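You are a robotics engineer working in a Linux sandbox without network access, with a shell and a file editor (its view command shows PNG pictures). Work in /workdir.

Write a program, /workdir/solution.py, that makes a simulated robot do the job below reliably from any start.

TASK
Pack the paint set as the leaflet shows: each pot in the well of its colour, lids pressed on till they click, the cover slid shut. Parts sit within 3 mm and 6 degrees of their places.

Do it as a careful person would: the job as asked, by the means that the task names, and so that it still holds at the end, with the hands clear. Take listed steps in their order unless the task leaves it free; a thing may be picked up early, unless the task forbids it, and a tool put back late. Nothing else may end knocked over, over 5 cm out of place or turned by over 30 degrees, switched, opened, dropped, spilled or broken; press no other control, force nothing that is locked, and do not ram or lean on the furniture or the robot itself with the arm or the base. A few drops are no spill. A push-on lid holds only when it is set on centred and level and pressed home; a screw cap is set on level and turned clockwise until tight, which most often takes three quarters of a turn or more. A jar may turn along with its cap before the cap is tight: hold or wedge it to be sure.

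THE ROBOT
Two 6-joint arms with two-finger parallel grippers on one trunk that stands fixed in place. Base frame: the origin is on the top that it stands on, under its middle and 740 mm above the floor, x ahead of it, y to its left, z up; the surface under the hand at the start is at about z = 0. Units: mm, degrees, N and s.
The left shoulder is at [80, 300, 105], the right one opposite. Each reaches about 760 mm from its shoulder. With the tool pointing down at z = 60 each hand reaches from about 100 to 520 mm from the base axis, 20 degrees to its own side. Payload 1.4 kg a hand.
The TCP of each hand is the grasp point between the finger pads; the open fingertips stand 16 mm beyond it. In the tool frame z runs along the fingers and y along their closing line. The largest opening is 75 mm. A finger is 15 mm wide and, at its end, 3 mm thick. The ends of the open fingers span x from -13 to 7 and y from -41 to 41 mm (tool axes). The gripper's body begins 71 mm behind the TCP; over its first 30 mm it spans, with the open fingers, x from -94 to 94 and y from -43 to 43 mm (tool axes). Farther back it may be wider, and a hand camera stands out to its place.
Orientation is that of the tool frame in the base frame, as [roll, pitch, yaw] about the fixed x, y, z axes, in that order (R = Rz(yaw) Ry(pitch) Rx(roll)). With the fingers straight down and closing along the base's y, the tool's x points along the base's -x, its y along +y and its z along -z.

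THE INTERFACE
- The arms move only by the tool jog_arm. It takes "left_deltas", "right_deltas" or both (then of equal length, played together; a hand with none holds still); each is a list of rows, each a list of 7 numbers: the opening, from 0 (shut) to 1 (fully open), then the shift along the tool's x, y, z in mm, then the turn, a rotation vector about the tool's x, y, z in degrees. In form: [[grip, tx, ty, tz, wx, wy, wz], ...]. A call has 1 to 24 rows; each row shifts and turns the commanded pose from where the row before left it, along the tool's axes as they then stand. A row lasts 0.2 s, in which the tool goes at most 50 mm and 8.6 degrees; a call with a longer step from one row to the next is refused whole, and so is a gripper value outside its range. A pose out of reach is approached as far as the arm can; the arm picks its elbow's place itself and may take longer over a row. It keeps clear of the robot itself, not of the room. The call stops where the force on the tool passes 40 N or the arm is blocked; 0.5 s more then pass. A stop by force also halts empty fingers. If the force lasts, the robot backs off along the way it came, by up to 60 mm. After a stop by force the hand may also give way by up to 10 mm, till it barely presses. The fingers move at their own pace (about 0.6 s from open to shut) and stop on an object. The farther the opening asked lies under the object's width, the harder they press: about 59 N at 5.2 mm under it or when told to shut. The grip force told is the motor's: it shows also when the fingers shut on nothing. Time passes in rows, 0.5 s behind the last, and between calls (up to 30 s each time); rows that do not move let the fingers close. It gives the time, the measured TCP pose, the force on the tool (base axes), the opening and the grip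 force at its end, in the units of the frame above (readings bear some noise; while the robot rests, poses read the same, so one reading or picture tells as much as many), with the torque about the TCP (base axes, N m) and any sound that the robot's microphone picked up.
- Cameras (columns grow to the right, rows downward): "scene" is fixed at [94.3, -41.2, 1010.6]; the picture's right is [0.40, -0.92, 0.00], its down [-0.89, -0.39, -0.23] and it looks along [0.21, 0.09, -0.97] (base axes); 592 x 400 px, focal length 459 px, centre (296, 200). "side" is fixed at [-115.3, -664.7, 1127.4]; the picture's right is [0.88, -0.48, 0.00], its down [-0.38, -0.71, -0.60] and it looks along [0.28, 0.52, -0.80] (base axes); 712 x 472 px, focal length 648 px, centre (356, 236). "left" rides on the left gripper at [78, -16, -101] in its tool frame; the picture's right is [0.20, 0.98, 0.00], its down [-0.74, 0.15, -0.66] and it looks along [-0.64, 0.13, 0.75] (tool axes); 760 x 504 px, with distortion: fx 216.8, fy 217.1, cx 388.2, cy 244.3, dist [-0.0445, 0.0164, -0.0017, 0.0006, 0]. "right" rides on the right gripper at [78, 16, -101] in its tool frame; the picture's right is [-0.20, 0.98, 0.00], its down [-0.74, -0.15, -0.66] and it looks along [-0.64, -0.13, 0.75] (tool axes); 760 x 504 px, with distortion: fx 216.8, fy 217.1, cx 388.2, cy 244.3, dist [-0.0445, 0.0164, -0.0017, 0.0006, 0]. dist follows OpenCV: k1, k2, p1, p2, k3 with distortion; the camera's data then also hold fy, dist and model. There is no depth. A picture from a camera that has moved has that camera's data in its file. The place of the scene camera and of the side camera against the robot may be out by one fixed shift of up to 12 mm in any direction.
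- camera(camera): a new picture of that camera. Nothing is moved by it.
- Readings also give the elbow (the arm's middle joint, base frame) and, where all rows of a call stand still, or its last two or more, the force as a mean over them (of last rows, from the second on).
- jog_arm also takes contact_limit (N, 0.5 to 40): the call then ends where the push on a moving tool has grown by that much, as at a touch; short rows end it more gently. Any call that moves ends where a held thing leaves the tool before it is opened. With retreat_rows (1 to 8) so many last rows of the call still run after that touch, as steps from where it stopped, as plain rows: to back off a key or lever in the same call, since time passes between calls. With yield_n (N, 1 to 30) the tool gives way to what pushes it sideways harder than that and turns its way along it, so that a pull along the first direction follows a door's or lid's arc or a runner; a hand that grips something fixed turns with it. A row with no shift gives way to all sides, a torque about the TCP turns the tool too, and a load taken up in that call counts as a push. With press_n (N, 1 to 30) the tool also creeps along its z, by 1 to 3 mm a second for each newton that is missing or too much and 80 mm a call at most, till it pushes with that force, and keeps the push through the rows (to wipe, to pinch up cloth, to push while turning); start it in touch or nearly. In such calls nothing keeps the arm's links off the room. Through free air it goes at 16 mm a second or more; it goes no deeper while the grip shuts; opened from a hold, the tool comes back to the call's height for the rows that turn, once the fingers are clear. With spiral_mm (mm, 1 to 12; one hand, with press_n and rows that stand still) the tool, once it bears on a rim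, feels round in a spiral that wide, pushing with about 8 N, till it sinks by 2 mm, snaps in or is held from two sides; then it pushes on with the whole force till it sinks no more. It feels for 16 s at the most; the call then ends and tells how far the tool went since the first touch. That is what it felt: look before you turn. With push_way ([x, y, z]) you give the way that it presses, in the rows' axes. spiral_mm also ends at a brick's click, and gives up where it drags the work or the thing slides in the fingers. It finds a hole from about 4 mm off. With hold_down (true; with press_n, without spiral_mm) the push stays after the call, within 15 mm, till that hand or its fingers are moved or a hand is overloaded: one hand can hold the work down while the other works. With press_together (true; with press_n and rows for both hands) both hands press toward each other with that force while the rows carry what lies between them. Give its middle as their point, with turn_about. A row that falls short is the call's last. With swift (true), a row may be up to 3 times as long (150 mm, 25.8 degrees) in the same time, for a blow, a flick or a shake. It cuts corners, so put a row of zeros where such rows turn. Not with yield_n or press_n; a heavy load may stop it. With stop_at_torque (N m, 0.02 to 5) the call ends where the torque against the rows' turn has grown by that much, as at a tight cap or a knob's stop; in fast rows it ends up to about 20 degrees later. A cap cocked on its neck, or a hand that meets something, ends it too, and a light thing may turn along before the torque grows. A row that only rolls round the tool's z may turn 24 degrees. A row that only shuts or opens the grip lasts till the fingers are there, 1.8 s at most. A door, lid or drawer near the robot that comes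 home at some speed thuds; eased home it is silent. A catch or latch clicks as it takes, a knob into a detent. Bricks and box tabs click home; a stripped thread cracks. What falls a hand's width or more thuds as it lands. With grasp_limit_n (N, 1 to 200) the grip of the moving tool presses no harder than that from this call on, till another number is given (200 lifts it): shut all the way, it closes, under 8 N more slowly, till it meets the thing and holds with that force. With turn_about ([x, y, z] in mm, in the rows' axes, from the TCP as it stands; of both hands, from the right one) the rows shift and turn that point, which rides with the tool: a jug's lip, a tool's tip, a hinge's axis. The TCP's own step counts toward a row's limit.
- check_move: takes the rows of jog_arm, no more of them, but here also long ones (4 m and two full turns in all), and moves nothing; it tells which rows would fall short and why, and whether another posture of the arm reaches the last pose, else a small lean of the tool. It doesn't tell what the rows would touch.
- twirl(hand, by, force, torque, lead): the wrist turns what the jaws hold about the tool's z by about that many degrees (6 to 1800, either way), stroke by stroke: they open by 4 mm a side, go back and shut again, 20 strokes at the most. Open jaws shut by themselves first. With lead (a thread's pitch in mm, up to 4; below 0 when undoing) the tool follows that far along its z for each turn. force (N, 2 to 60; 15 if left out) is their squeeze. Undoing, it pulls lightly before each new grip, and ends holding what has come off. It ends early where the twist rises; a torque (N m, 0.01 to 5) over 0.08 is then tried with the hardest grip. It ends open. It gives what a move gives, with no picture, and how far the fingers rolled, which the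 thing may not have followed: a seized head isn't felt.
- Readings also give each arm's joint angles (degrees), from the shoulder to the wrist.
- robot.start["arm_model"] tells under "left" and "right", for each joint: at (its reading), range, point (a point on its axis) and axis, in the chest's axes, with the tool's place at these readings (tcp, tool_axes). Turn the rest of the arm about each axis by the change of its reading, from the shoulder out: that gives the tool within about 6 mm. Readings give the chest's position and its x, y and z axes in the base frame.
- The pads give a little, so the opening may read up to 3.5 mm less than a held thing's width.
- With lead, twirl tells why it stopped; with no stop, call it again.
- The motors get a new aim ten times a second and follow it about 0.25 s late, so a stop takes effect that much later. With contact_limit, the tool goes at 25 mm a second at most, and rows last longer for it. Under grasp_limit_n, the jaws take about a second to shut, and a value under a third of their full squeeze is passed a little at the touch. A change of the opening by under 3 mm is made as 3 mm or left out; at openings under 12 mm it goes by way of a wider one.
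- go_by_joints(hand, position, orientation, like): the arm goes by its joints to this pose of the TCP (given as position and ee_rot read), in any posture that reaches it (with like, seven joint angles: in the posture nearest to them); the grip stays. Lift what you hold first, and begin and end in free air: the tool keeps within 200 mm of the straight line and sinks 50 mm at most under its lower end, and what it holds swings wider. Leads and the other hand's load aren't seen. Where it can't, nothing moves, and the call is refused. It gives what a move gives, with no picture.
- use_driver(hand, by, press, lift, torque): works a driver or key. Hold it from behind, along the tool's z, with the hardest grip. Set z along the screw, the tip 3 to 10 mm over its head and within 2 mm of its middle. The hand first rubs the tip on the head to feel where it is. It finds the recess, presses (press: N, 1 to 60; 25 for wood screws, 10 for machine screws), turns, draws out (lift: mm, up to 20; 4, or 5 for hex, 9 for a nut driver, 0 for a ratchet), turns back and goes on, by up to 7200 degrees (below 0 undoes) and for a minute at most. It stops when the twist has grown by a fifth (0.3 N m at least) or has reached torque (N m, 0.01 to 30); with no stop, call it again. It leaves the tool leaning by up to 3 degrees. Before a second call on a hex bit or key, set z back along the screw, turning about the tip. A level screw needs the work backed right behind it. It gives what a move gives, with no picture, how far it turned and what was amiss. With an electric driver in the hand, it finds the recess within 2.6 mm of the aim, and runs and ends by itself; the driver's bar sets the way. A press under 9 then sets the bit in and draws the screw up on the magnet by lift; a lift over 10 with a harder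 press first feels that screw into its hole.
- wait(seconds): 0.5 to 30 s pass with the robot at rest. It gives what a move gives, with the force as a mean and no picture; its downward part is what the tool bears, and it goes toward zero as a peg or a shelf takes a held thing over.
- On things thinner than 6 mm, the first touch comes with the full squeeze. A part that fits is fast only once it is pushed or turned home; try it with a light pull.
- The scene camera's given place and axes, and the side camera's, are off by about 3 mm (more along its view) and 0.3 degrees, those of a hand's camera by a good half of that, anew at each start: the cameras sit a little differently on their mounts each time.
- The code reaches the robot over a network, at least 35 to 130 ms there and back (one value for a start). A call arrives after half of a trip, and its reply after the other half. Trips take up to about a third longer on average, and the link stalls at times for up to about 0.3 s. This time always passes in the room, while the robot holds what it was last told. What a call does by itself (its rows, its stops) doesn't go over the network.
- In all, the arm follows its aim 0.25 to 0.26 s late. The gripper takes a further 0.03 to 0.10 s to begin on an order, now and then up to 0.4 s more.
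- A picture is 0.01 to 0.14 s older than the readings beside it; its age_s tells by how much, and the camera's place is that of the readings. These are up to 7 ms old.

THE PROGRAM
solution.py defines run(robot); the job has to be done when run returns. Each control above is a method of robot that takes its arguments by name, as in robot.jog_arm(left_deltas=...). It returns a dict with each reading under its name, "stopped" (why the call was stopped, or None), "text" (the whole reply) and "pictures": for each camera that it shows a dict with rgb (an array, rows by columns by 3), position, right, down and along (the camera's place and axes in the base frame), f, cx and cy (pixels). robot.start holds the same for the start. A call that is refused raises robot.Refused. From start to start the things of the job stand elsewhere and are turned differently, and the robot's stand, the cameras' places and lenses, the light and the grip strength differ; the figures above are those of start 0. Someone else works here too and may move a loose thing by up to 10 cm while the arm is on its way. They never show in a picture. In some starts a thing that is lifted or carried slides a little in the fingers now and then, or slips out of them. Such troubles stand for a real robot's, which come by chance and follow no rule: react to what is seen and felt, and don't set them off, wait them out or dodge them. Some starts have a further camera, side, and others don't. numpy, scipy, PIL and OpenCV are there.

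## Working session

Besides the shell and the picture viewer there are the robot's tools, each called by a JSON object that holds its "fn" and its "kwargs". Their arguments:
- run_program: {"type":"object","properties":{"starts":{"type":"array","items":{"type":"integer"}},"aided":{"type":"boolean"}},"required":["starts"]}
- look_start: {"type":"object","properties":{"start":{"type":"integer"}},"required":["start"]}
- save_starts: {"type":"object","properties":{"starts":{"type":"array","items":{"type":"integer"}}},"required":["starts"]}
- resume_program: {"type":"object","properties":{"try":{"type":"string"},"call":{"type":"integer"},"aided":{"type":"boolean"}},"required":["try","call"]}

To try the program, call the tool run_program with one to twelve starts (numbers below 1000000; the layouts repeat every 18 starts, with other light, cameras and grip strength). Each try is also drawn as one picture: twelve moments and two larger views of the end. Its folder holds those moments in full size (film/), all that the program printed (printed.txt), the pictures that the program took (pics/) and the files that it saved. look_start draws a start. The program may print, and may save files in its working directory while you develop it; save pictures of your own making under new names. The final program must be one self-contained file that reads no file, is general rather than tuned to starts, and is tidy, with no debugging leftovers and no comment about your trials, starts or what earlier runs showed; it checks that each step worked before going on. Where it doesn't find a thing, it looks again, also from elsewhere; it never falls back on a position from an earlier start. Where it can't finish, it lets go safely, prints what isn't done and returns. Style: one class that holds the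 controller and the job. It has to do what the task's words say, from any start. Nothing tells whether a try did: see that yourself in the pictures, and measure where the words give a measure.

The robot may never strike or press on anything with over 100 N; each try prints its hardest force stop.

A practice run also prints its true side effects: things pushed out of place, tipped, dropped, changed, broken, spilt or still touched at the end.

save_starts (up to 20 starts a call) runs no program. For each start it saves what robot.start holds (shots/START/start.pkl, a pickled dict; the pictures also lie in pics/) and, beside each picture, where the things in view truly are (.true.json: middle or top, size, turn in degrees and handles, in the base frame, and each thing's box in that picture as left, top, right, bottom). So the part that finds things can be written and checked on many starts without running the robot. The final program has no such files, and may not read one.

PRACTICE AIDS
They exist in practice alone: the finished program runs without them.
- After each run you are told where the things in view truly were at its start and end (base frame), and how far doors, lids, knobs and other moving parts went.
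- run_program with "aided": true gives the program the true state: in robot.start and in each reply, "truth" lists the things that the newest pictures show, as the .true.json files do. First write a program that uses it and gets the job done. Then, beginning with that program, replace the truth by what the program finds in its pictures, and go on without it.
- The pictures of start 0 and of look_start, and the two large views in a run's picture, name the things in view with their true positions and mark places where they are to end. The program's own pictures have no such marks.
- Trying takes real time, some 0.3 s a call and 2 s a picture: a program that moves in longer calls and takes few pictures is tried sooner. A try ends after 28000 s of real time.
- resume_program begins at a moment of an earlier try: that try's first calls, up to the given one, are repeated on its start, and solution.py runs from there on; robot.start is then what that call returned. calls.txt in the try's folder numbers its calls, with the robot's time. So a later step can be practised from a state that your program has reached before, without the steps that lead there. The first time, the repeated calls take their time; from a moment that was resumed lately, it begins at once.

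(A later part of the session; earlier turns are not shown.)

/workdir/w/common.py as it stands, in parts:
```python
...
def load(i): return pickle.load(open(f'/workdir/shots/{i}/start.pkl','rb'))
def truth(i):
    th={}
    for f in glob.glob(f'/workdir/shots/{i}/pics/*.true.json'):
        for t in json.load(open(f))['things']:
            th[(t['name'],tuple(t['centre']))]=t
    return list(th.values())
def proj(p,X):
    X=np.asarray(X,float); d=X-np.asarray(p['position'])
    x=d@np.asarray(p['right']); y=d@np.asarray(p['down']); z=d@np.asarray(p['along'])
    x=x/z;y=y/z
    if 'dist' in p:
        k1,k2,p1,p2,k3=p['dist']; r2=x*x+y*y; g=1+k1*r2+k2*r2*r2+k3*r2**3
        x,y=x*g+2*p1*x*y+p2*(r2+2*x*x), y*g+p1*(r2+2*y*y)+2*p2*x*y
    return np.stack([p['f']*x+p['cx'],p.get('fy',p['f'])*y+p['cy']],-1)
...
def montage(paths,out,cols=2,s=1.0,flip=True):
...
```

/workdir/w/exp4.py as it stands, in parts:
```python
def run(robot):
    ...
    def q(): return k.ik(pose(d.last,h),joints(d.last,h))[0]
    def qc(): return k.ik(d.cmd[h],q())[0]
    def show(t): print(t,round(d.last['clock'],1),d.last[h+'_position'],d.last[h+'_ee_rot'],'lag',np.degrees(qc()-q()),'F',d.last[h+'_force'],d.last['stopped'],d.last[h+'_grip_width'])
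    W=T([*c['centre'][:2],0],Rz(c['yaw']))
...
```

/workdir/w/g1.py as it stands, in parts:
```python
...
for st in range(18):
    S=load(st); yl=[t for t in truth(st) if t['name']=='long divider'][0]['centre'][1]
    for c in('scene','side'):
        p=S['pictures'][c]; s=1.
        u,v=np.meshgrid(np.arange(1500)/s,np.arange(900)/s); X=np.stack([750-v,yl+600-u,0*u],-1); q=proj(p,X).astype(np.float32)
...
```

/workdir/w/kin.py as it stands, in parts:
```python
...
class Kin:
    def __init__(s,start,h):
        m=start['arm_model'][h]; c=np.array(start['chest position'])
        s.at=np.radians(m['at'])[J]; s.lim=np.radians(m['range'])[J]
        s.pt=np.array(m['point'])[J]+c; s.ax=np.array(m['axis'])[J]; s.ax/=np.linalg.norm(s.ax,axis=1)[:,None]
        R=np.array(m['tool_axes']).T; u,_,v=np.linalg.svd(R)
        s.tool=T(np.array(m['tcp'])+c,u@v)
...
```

View /workdir/w/m.png

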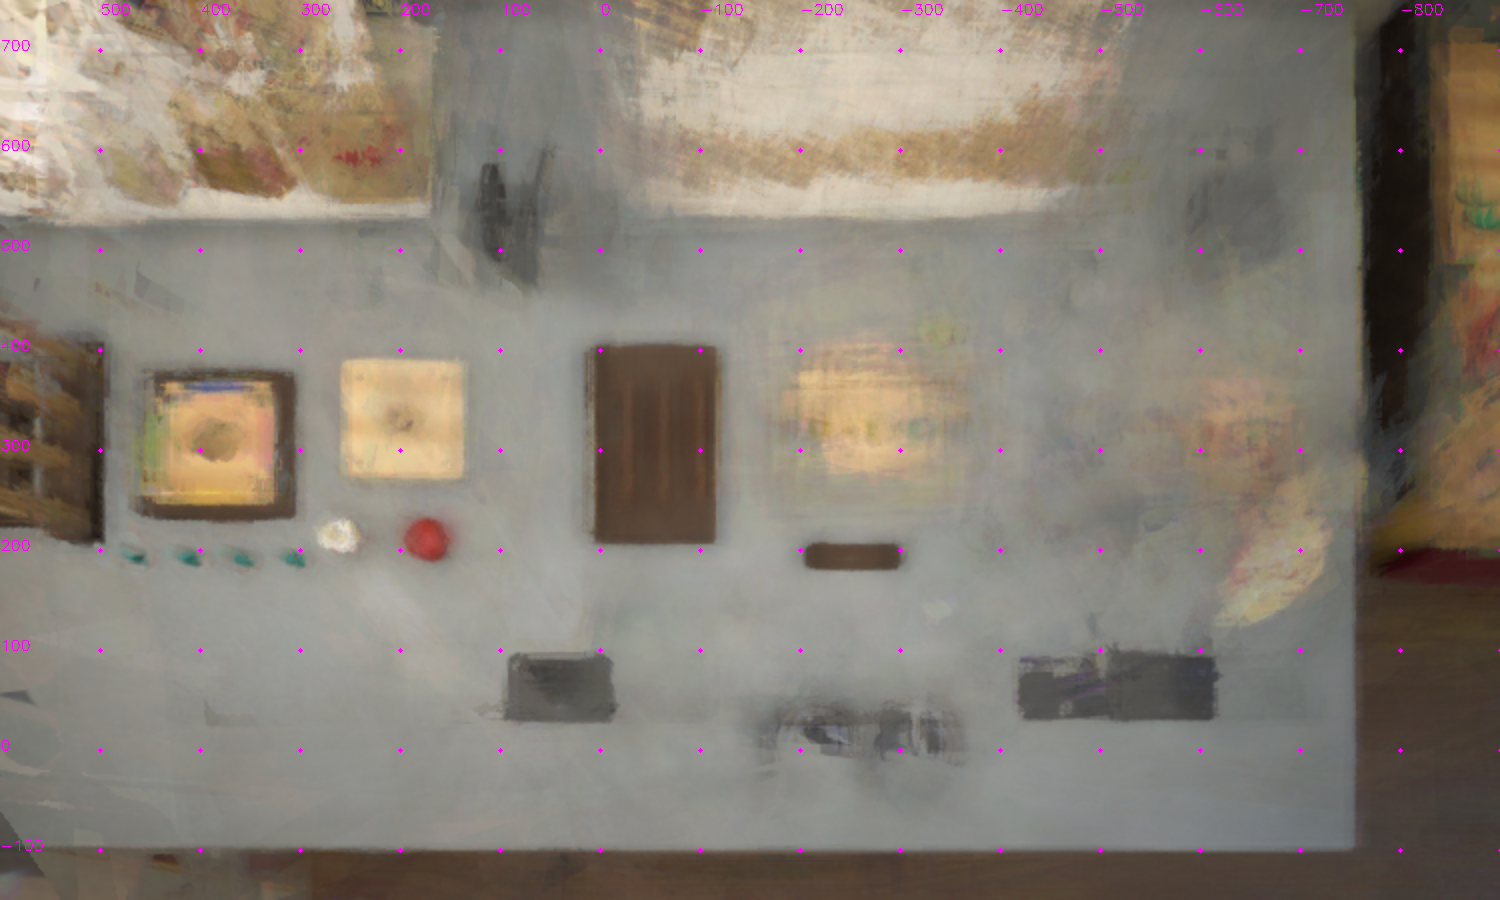

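```bash
cd /workdir/w; cat > g2.py <<'E'
from common import *
ims=[]
for st in range(18):
    S=load(st); yl=[t for t in truth(st) if t['name']=='long divider'][0]['centre'][1]
    p=S['pictures']['scene']; s=.6
    u,v=np.meshgrid(np.arange(int(800*s))/s,np.arange(int(280*s))/s); X=np.stack([700-v,yl+100-u,0*u],-1); q=proj(p,X).astype(np.float32)
    m=cv2.remap(p['rgb'],q[...,0],q[...,1],cv2.INTER_LINEAR)
    for y in range(-700,200,100):
        for x in (500,600): cv2.circle(m,(int((100-y)*s),int((700-x)*s)),2,(255,0,255) if y else (0,255,0),-1)
    cv2.putText(m,str(st),(2,14),0,.5,(255,0,255),2)
    ims.append(m)
montage(ims,'m.png',3,flip=False)
E
python3 -W ignore g2.py
```

```text
(no output)
```

View /workdir/w/m.png

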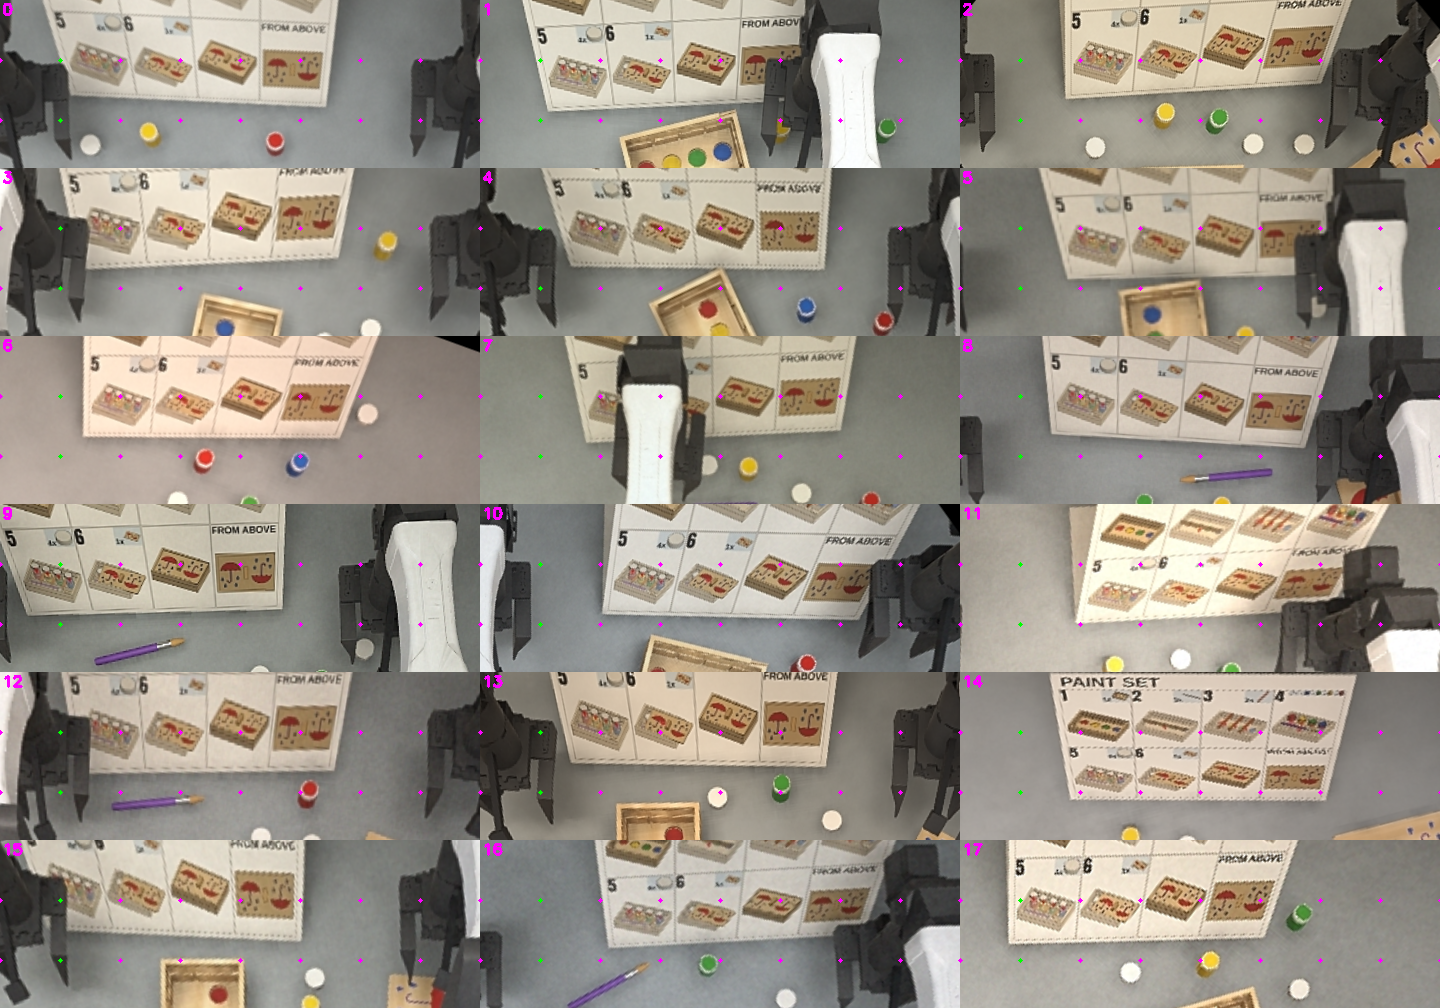

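```bash
cd /workdir; mkdir -p src
cat > src/p1_geom.py <<'E'


# ---------------------------------------------------------------- rigid motions

def turn(axis, degrees):
    """Rotation about axis 0, 1 or 2 as a 4 x 4 pose; an array of angles gives an array of poses."""
    angle = np.radians(degrees)
    i, j = (axis + 1) % 3, (axis + 2) % 3
    pose = np.tile(np.eye(4), np.shape(angle) + (1, 1))
    pose[..., i, i] = pose[..., j, j] = np.cos(angle)
    pose[..., j, i] = np.sin(angle)
    pose[..., i, j] = -np.sin(angle)
    return pose


def at(x=0.0, y=0.0, z=0.0, yaw=0.0):
    """Level pose, or poses, at a place."""
    x, y, z, yaw = np.broadcast_arrays(x, y, z, yaw)
    pose = turn(2, yaw)
    pose[..., :3, 3] = np.stack([x, y, z], -1)
    return pose


def motion(six):
    """Pose, or poses, from a shift in mm and a rotation vector in degrees."""
    six = np.asarray(six, float)
    pose = at(six[..., 0], six[..., 1], six[..., 2])
    pose[..., :3, :3] = Rotation.from_rotvec(six[..., 3:], degrees=True).as_matrix()
    return pose


def six_of(pose):
    return np.concatenate([pose[..., :3, 3], Rotation.from_matrix(pose[..., :3, :3]).as_rotvec(degrees=True)], -1)


def inv(pose):
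    return np.linalg.inv(pose)


def apply(pose, points):
    return np.asarray(points, float) @ np.swapaxes(pose[..., :3, :3], -1, -2) + pose[..., None, :3, 3]


def yaw_of(pose):
    return np.degrees(np.arctan2(pose[..., 1, 0], pose[..., 0, 0]))


def tilt_of(pose):
    return np.degrees(np.arccos(np.clip(pose[..., 2, 2], -1, 1)))


def levelled(pose, z=0.0):
    return at(pose[0, 3], pose[1, 3], z, yaw_of(pose))


def gap(a, b):
    """Horizontal distance between poses."""
    return np.linalg.norm(a[..., :2, 3] - b[..., :2, 3], axis=-1)


def wrap(degrees):
    return (degrees + 180) % 360 - 180


def grid(*axes):
    return np.stack([g.ravel() for g in np.meshgrid(*axes, indexing="ij")], -1).astype(float)


# ---------------------------------------------------------------- arm kinematics

DOWN = np.diag([-1.0, 1.0, -1.0, 1.0])


def read_pose(reply, name):
    pose = at(*reply[name + "_position"])
    pose[:3, :3] = Rotation.from_euler("xyz", reply[name + "_ee_rot"], degrees=True).as_matrix()
    return pose


def arm_links(start, name):
    """Link lengths and joint ranges of an arm: a swivel, three hinges, a wrist swing and a roll."""
    model, chest, used = start["arm_model"][name], np.array(start["chest position"]), [0, 1, 3, 4, 5, 6]
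    points, axes = np.array(model["point"])[used] + chest, np.array(model["axis"])[used]
    tool = at(*(model["tcp"] + chest))
    tool[:3, :3] = Rotation.from_matrix(np.transpose(model["tool_axes"])).as_matrix()
    wrist = points[5] + axes[5] * ((points[4] - points[5]) @ axes[5])
    links = Record(base=points[0, :2], shoulder=(np.linalg.norm(points[1, :2] - points[0, :2]), points[1, 2]),
                   upper=np.linalg.norm(points[2] - points[1]), fore=np.linalg.norm(points[3] - points[2]),
                   drop=np.linalg.norm(wrist - points[3]), crank=apply(inv(tool), [wrist])[0])
    angles = joint_angles(links, tool)
    sense = np.sign([axes[0, 2], *axes[1:4, 1], axes[4, 0], axes[5, 2]])
    travel = np.array(model["range"])[used] - np.array(model["at"])[used, None]
    links.limits = np.sort(angles[:, None] + sense[:, None] * travel, axis=1)
    return links


def joint_frames(links, angles):
    """Poses of the shoulder, elbow, forearm's end, wrist and tool."""
    a = np.moveaxis(np.asarray(angles, float), -1, 0)
    shoulder = at(*links.base, 0, a[0]) @ at(links.shoulder[0], 0, links.shoulder[1]) @ turn(1, a[1])
    elbow = shoulder @ at(links.upper) @ turn(1, a[2])
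    end = elbow @ at(links.fore) @ turn(1, a[3])
    wrist = end @ at(z=-links.drop) @ turn(0, a[4])
    return shoulder, elbow, end, wrist, wrist @ turn(2, a[5]) @ DOWN @ at(*-links.crank)


def tool_pose(links, angles):
    return joint_frames(links, angles)[-1]


def joint_angles(links, pose):
    """Elbow-up joint angles in degrees for tool poses; NaN beyond the arm's length."""
    wrist = pose[..., :3, :3] @ links.crank + pose[..., :3, 3]
    dx, dy = wrist[..., 0] - links.base[0], wrist[..., 1] - links.base[1]
    swivel = np.arctan2(dy, dx)
    m = turn(2, -np.degrees(swivel)) @ pose @ DOWN
    pitch = np.arctan2(m[..., 0, 2], m[..., 2, 2])
    swing = np.arcsin(np.clip(-m[..., 1, 2], -1, 1))
    roll = np.arctan2(m[..., 1, 0], m[..., 1, 1])
    out = np.hypot(dx, dy) + links.drop * np.sin(pitch) - links.shoulder[0]
    up = wrist[..., 2] + links.drop * np.cos(pitch) - links.shoulder[1]
    cosine = (out ** 2 + up ** 2 - links.upper ** 2 - links.fore ** 2) / (2 * links.upper * links.fore)
    elbow = np.where(np.abs(cosine) < 1, np.arccos(np.clip(cosine, -1, 1)), np.nan)
    lift = -np.arctan2(up, out) - np.arctan2(links.fore * np.sin(elbow), links.upper + links.fore * np.cos(elbow))
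    return np.degrees(np.stack([swivel, lift, elbow, pitch - lift - elbow, swing, roll], -1))
E
cat > src/p0_head.py <<'E'
"""Packs the paint set: dividers, pots, brush, lids and cover, in the leaflet's order."""
from types import SimpleNamespace as Record

import cv2
import numpy as np
from scipy.optimize import least_squares
from scipy.spatial.transform import Rotation
E
cat > w/t1.py <<'E'
import pickle
exec(open('/workdir/src/p0_head.py').read()+open('/workdir/src/p1_geom.py').read())
np.set_printoptions(suppress=True,linewidth=200,precision=2)
for st in(16,8):
  L=pickle.load(open(f'/workdir/runs/004_start{st}/log.pkl','rb'))
  for h in('left','right'):
    k=arm_links(L['start'],h); print({a:np.round(b,2).tolist() for a,b in vars(k).items()})
    R=[e['r'] for e in L['log'] if e['kind']=='move' and e['h']==h]
    P=np.array([read_pose(r,h) for r in R]); A=joint_angles(k,P); Q=np.array([r[h+'_joint angles'] for r in R])[:,[0,1,3,4,5,6]]
    print(np.abs(tool_pose(k,A)-P).max(),[ (np.polyfit(Q[:,j],A[:,j],1).round(2).tolist(),float(np.std(A[:,j]-np.polyval(np.polyfit(Q[:,j],A[:,j],1),Q[:,j])).round(3))) for j in range(6)])
E
python3 w/t1.py
```

```text
{'base': [59.9, 299.9], 'shoulder': [20.0, 105.0], 'upper': 264.05, 'fore': 252.24, 'drop': 74.05, 'crank': [-43.96, -0.03, -166.27], 'limits': [[-173.0, 148.0], [-178.01, 27.99], [-11.75, 161.25], [-164.24, 11.76], [-87.99, 88.01], [-117.99, 118.01]]}
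1.8474111129762605e-13 [([-1.0, -0.03], 0.043), ([1.0, -89.97], 0.063), ([1.0, -13.52], 0.114), ([1.0, -76.12], 0.074), ([1.0, -89.86], 0.023), ([1.0, -0.01], 0.045)]
{'base': [59.9, -300.1], 'shoulder': [20.0, 105.0], 'upper': 264.02, 'fore': 252.23, 'drop': 74.02, 'crank': [-43.98, -0.01, -166.36], 'limits': [[-148.01, 172.99], [-178.01, 27.99], [-11.76, 161.24], [-164.23, 11.77], [-88.0, 88.0], [-117.99, 118.01]]}
1.3500311979441904e-13 [([1.0, 0.05], 0.032), ([1.0, -89.98], 0.046), ([1.0, -13.72], 0.053), ([1.0, -76.16], 0.042), ([-1.0, 90.05], 0.037), ([-1.0, 0.01], 0.048)]
{'base': [60.1, 300.0], 'shoulder': [20.0, 104.8], 'upper': 264.04, 'fore': 252.23, 'drop': 74.04, 'crank': [-44.0, -0.04, -166.3], 'limits': [[-173.0, 148.0], [-178.0, 28.0], [-11.77, 161.23], [-164.24, 11.76], [-88.01, 87.99], [-118.0, 118.0]]}
1.9895196601282805e-13 [([-1.0, -0.05], 0.05), ([1.0, -90.02], 0.043), ([1.0, -13.68], 0.085), ([1.0, -76.24], 0.06), ([1.0, -89.93], 0.043), ([1.0, 0.02], 0.051)]
{'base': [60.1, -300.0], 'shoulder': [20.0, 104.8], 'upper': 264.0, 'fore': 252.25, 'drop': 74.06, 'crank': [-44.04, 0.07, -166.27], 'limits': [[-147.99, 173.01], [-178.0, 28.0], [-11.77, 161.23], [-164.23, 11.77], [-88.0, 88.0], [-118.0, 118.0]]}
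1.7053025658242404e-13 [([1.0, 0.0], 0.039), ([1.0, -90.01], 0.042), ([1.0, -13.76], 0.07), ([1.0, -76.2], 0.04), ([-1.0, 90.08], 0.043), ([-1.0, -0.02], 0.044)]
```

```bash
cd /workdir; ls; ls src w runs
```

```text
pics
runs
shots
solution.py
src
start0
w
runs:
002_start7
003_start0
004_start11
004_start16
004_start7
004_start8
005_start12
006_start15
006_start3
006_start5
006_start9

src:
p0_head.py
p1_geom.py

w:
common.py
dev.py
exp2.py
exp3.py
exp4.py
f1.py
f1.txt
f10.py
f2.py
f3.py
f4.py
f5.py
f6.py
f7.py
f8.py
f9.py
fit.py
g1.py
g2.py
h0.png
h1.png
h10.png
h7.png
kin.py
m.png
r.png
sc0.png
sc1.png
sc2.png
t1.py
tab.py
views.pkl
views2.pkl
views3.pkl
```

```bash
cd /workdir; cat src/p0_head.py src/p1_geom.py; cat w/common.py; cat w/dev.py
```

```text
"""Packs the paint set: dividers, pots, brush, lids and cover, in the leaflet's order."""
from types import SimpleNamespace as Record

import cv2
import numpy as np
from scipy.optimize import least_squares
from scipy.spatial.transform import Rotation


# ---------------------------------------------------------------- rigid motions

def turn(axis, degrees):
    """Rotation about axis 0, 1 or 2 as a 4 x 4 pose; an array of angles gives an array of poses."""
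    angle = np.radians(degrees)
    i, j = (axis + 1) % 3, (axis + 2) % 3
    pose = np.tile(np.eye(4), np.shape(angle) + (1, 1))
    pose[..., i, i] = pose[..., j, j] = np.cos(angle)
    pose[..., j, i] = np.sin(angle)
    pose[..., i, j] = -np.sin(angle)
    return pose


def at(x=0.0, y=0.0, z=0.0, yaw=0.0):
    """Level pose, or poses, at a place."""
    x, y, z, yaw = np.broadcast_arrays(x, y, z, yaw)
    pose = turn(2, yaw)
    pose[..., :3, 3] = np.stack([x, y, z], -1)
    return pose


def motion(six):
    """Pose, or poses, from a shift in mm and a rotation vector in degrees."""
    six = np.asarray(six, float)
    pose = at(six[..., 0], six[..., 1], six[..., 2])
    pose[..., :3, :3] = Rotation.from_rotvec(six[..., 3:], degrees=True).as_matrix()
    return pose


def six_of(pose):
    return np.concatenate([pose[..., :3, 3], Rotation.from_matrix(pose[..., :3, :3]).as_rotvec(degrees=True)], -1)


def inv(pose):
    return np.linalg.inv(pose)


def apply(pose, points):
    return np.asarray(points, float) @ np.swapaxes(pose[..., :3, :3], -1, -2) + pose[..., None, :3, 3]


def yaw_of(pose):
    return np.degrees(np.arctan2(pose[..., 1, 0], pose[..., 0, 0]))


def tilt_of(pose):
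    return np.degrees(np.arccos(np.clip(pose[..., 2, 2], -1, 1)))


def levelled(pose, z=0.0):
    return at(pose[0, 3], pose[1, 3], z, yaw_of(pose))


def gap(a, b):
    """Horizontal distance between poses."""
    return np.linalg.norm(a[..., :2, 3] - b[..., :2, 3], axis=-1)


def wrap(degrees):
    return (degrees + 180) % 360 - 180


def grid(*axes):
    return np.stack([g.ravel() for g in np.meshgrid(*axes, indexing="ij")], -1).astype(float)


# ---------------------------------------------------------------- arm kinematics

DOWN = np.diag([-1.0, 1.0, -1.0, 1.0])


def read_pose(reply, name):
    pose = at(*reply[name + "_position"])
    pose[:3, :3] = Rotation.from_euler("xyz", reply[name + "_ee_rot"], degrees=True).as_matrix()
    return pose


def arm_links(start, name):
    """Link lengths and joint ranges of an arm: a swivel, three hinges, a wrist swing and a roll."""
    model, chest, used = start["arm_model"][name], np.array(start["chest position"]), [0, 1, 3, 4, 5, 6]
    points, axes = np.array(model["point"])[used] + chest, np.array(model["axis"])[used]
    tool = at(*(model["tcp"] + chest))
    tool[:3, :3] = Rotation.from_matrix(np.transpose(model["tool_axes"])).as_matrix()
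    wrist = points[5] + axes[5] * ((points[4] - points[5]) @ axes[5])
    links = Record(base=points[0, :2], shoulder=(np.linalg.norm(points[1, :2] - points[0, :2]), points[1, 2]),
                   upper=np.linalg.norm(points[2] - points[1]), fore=np.linalg.norm(points[3] - points[2]),
                   drop=np.linalg.norm(wrist - points[3]), crank=apply(inv(tool), [wrist])[0])
    angles = joint_angles(links, tool)
    sense = np.sign([axes[0, 2], *axes[1:4, 1], axes[4, 0], axes[5, 2]])
    travel = np.array(model["range"])[used] - np.array(model["at"])[used, None]
    links.limits = np.sort(angles[:, None] + sense[:, None] * travel, axis=1)
    return links


def joint_frames(links, angles):
    """Poses of the shoulder, elbow, forearm's end, wrist and tool."""
    a = np.moveaxis(np.asarray(angles, float), -1, 0)
    shoulder = at(*links.base, 0, a[0]) @ at(links.shoulder[0], 0, links.shoulder[1]) @ turn(1, a[1])
    elbow = shoulder @ at(links.upper) @ turn(1, a[2])
    end = elbow @ at(links.fore) @ turn(1, a[3])
    wrist = end @ at(z=-links.drop) @ turn(0, a[4])
    return shoulder, elbow, end, wrist, wrist @ turn(2, a[5]) @ DOWN @ at(*-links.crank)


def tool_pose(links, angles):
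    return joint_frames(links, angles)[-1]


def joint_angles(links, pose):
    """Elbow-up joint angles in degrees for tool poses; NaN beyond the arm's length."""
    wrist = pose[..., :3, :3] @ links.crank + pose[..., :3, 3]
    dx, dy = wrist[..., 0] - links.base[0], wrist[..., 1] - links.base[1]
    swivel = np.arctan2(dy, dx)
    m = turn(2, -np.degrees(swivel)) @ pose @ DOWN
    pitch = np.arctan2(m[..., 0, 2], m[..., 2, 2])
    swing = np.arcsin(np.clip(-m[..., 1, 2], -1, 1))
    roll = np.arctan2(m[..., 1, 0], m[..., 1, 1])
    out = np.hypot(dx, dy) + links.drop * np.sin(pitch) - links.shoulder[0]
    up = wrist[..., 2] + links.drop * np.cos(pitch) - links.shoulder[1]
    cosine = (out ** 2 + up ** 2 - links.upper ** 2 - links.fore ** 2) / (2 * links.upper * links.fore)
    elbow = np.where(np.abs(cosine) < 1, np.arccos(np.clip(cosine, -1, 1)), np.nan)
    lift = -np.arctan2(up, out) - np.arctan2(links.fore * np.sin(elbow), links.upper + links.fore * np.cos(elbow))
    return np.degrees(np.stack([swivel, lift, elbow, pitch - lift - elbow, swing, roll], -1))
import cv2, numpy as np, pickle, json, glob
def load(i): return pickle.load(open(f'/workdir/shots/{i}/start.pkl','rb'))
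def truth(i):
    th={}
    for f in glob.glob(f'/workdir/shots/{i}/pics/*.true.json'):
        for t in json.load(open(f))['things']:
            th[(t['name'],tuple(t['centre']))]=t
    return list(th.values())
def proj(p,X):
    X=np.asarray(X,float); d=X-np.asarray(p['position'])
    x=d@np.asarray(p['right']); y=d@np.asarray(p['down']); z=d@np.asarray(p['along'])
    x=x/z;y=y/z
    if 'dist' in p:
        k1,k2,p1,p2,k3=p['dist']; r2=x*x+y*y; g=1+k1*r2+k2*r2*r2+k3*r2**3
        x,y=x*g+2*p1*x*y+p2*(r2+2*x*x), y*g+p1*(r2+2*y*y)+2*p2*x*y
    return np.stack([p['f']*x+p['cx'],p.get('fy',p['f'])*y+p['cy']],-1)
def planeview(p,O,U,V,w,h,s):
    u,v=np.meshgrid((np.arange(int(w*s))+.5)/s,(np.arange(int(h*s))+.5)/s)
    X=np.asarray(O,float)+u[...,None]*np.asarray(U,float)+v[...,None]*np.asarray(V,float)
    q=proj(p,X).astype(np.float32)
    return cv2.remap(p['rgb'],q[...,0],q[...,1],cv2.INTER_CUBIC)
def save(n,rgb): cv2.imwrite(n,rgb[...,::-1])
def pic(path):
    p=json.load(open(path+'.json')); p['rgb']=cv2.imread(path+'.png')[...,::-1].copy()
    for k in('position','right','down','along'): p[k]=np.array(p[k],float)
    return p
def montage(paths,out,cols=2,s=1.0,flip=True):
    ims=[]
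    for f in paths:
        a=cv2.imread(f) if isinstance(f,str) else f[...,::-1]
        if flip: a=a[::-1,::-1]
        a=cv2.resize(a,None,fx=s,fy=s,interpolation=cv2.INTER_CUBIC if s>=1 else cv2.INTER_AREA)
        if isinstance(f,str): cv2.putText(a,f.split('/')[-1][:-4],(4,16),0,.55,(255,0,255),2)
        ims.append(a)
    H=max(i.shape[0] for i in ims);W=max(i.shape[1] for i in ims)
    ims=[np.pad(i,((0,H-i.shape[0]),(0,W-i.shape[1]),(0,0))) for i in ims]
    while len(ims)%cols: ims.append(np.zeros_like(ims[0]))
    cv2.imwrite(out,np.vstack([np.hstack(ims[j:j+cols]) for j in range(0,len(ims),cols)]))
def crop(f,box,s,flip=True,gamma=1.0):
    a=cv2.imread(f) if isinstance(f,str) else f[...,::-1]
    if flip: a=a[::-1,::-1]
    x0,y0,x1,y1=box
    a=cv2.resize(a[y0:y1,x0:x1],None,fx=s,fy=s,interpolation=cv2.INTER_CUBIC)[...,::-1]
    return (255*(a/255.)**gamma).astype(np.uint8)
import pickle, time
class Dev:
    def __init__(s,robot):
        s.r=robot; s.last=robot.start; s.log=[]
        s.k={h:Kin(robot.start,h) for h in('left','right')}
        s.cmd={h:pose(robot.start,h) for h in s.k}; s.g={h:1. for h in s.k}
        s.truth={}
        s.note(robot.start)
    def note(s,r):
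        for t in r.get('truth',[]) if isinstance(r.get('truth',[]),list) else r['truth']['things']:
            s.truth[(t['name'],tuple(t['centre']))]=t
    def things(s,n): return [t for t in s.truth.values() if t['name']==n]
    def path(s,A,B,step=40,turn=8):
        rv=rvec(A[:3,:3].T@B[:3,:3]); d=B[:3,3]-A[:3,3]
        n=int(max(1,np.ceil(np.linalg.norm(d)/step),np.ceil(np.degrees(np.linalg.norm(rv))/turn)))
        return [T(A[:3,3]+d*k/n,A[:3,:3]@rot(rv*k/n)) for k in range(1,n+1)]
    def ok(s,h,Ms,m=3):
        q=joints(s.last,h)
        for M in Ms:
            q,g=s.k[h].ik(M,q)
            if not g or s.k[h].margin(q)<m: return False
        return True
    def play(s,h,Ms,**kw):
        for i in range(0,len(Ms),24):
            rows=[];A=s.cmd[h]
            for M in Ms[i:i+24]:
                D=inv(A)@M; rows.append([float(x) for x in (s.g[h],*D[:3,3],*np.degrees(rvec(D[:3,:3])))]); A=M
            s.last=s.r.jog_arm(**{h+'_deltas':rows},**kw); s.cmd[h]=A
            s.log.append(dict(kind='move',h=h,cmd=A,r={k:v for k,v in s.last.items() if k!='pictures'}))
            if s.last['stopped'] or 'short' in s.last['text']: print('!!',s.last['stopped'],[l for l in s.last['text'].split('\n') if 'short' in l])
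        return s.last
    def move(s,h,M,**kw):
        Ms=s.path(s.cmd[h],M)
        if not s.ok(h,Ms): return None
        return s.play(h,Ms,**kw)
    def jmove(s,h,M):
        k=s.k[h]; q0,_=k.ik(s.cmd[h],joints(s.last,h))
        for d in (0,1.5,-1.5):
            q1,g=k.ik(M,np.r_[q0[:5],d])
            if g and k.margin(q1)>3: break
        else: return None
        n=1
        while True:
            Ms=[k.fk(q0+(q1-q0)*i/n) for i in range(n+1)]
            if all(np.linalg.norm(a[:3,3]-b[:3,3])<45 and np.linalg.norm(rvec(a[:3,:3].T@b[:3,:3]))<.145 for a,b in zip(Ms,Ms[1:])): break
            n+=1
        if min(m[2,3] for m in Ms)<min(Ms[0][2,3],Ms[-1][2,3])-8: return None
        return s.play(h,Ms[1:])
    def snap(s,c,tag=''):
        r=s.r.camera(camera=c); s.note(r)
        s.log.append(dict(kind='pic',cam=c,tag=tag,pic=r['pictures'][c],cmd=dict(s.cmd),r={k:v for k,v in s.last.items() if k!='pictures'},truth=r.get('truth')))
        return r['pictures'][c]
    def save(s): pickle.dump(dict(start=s.r.start,log=s.log),open('log.pkl','wb'))
```

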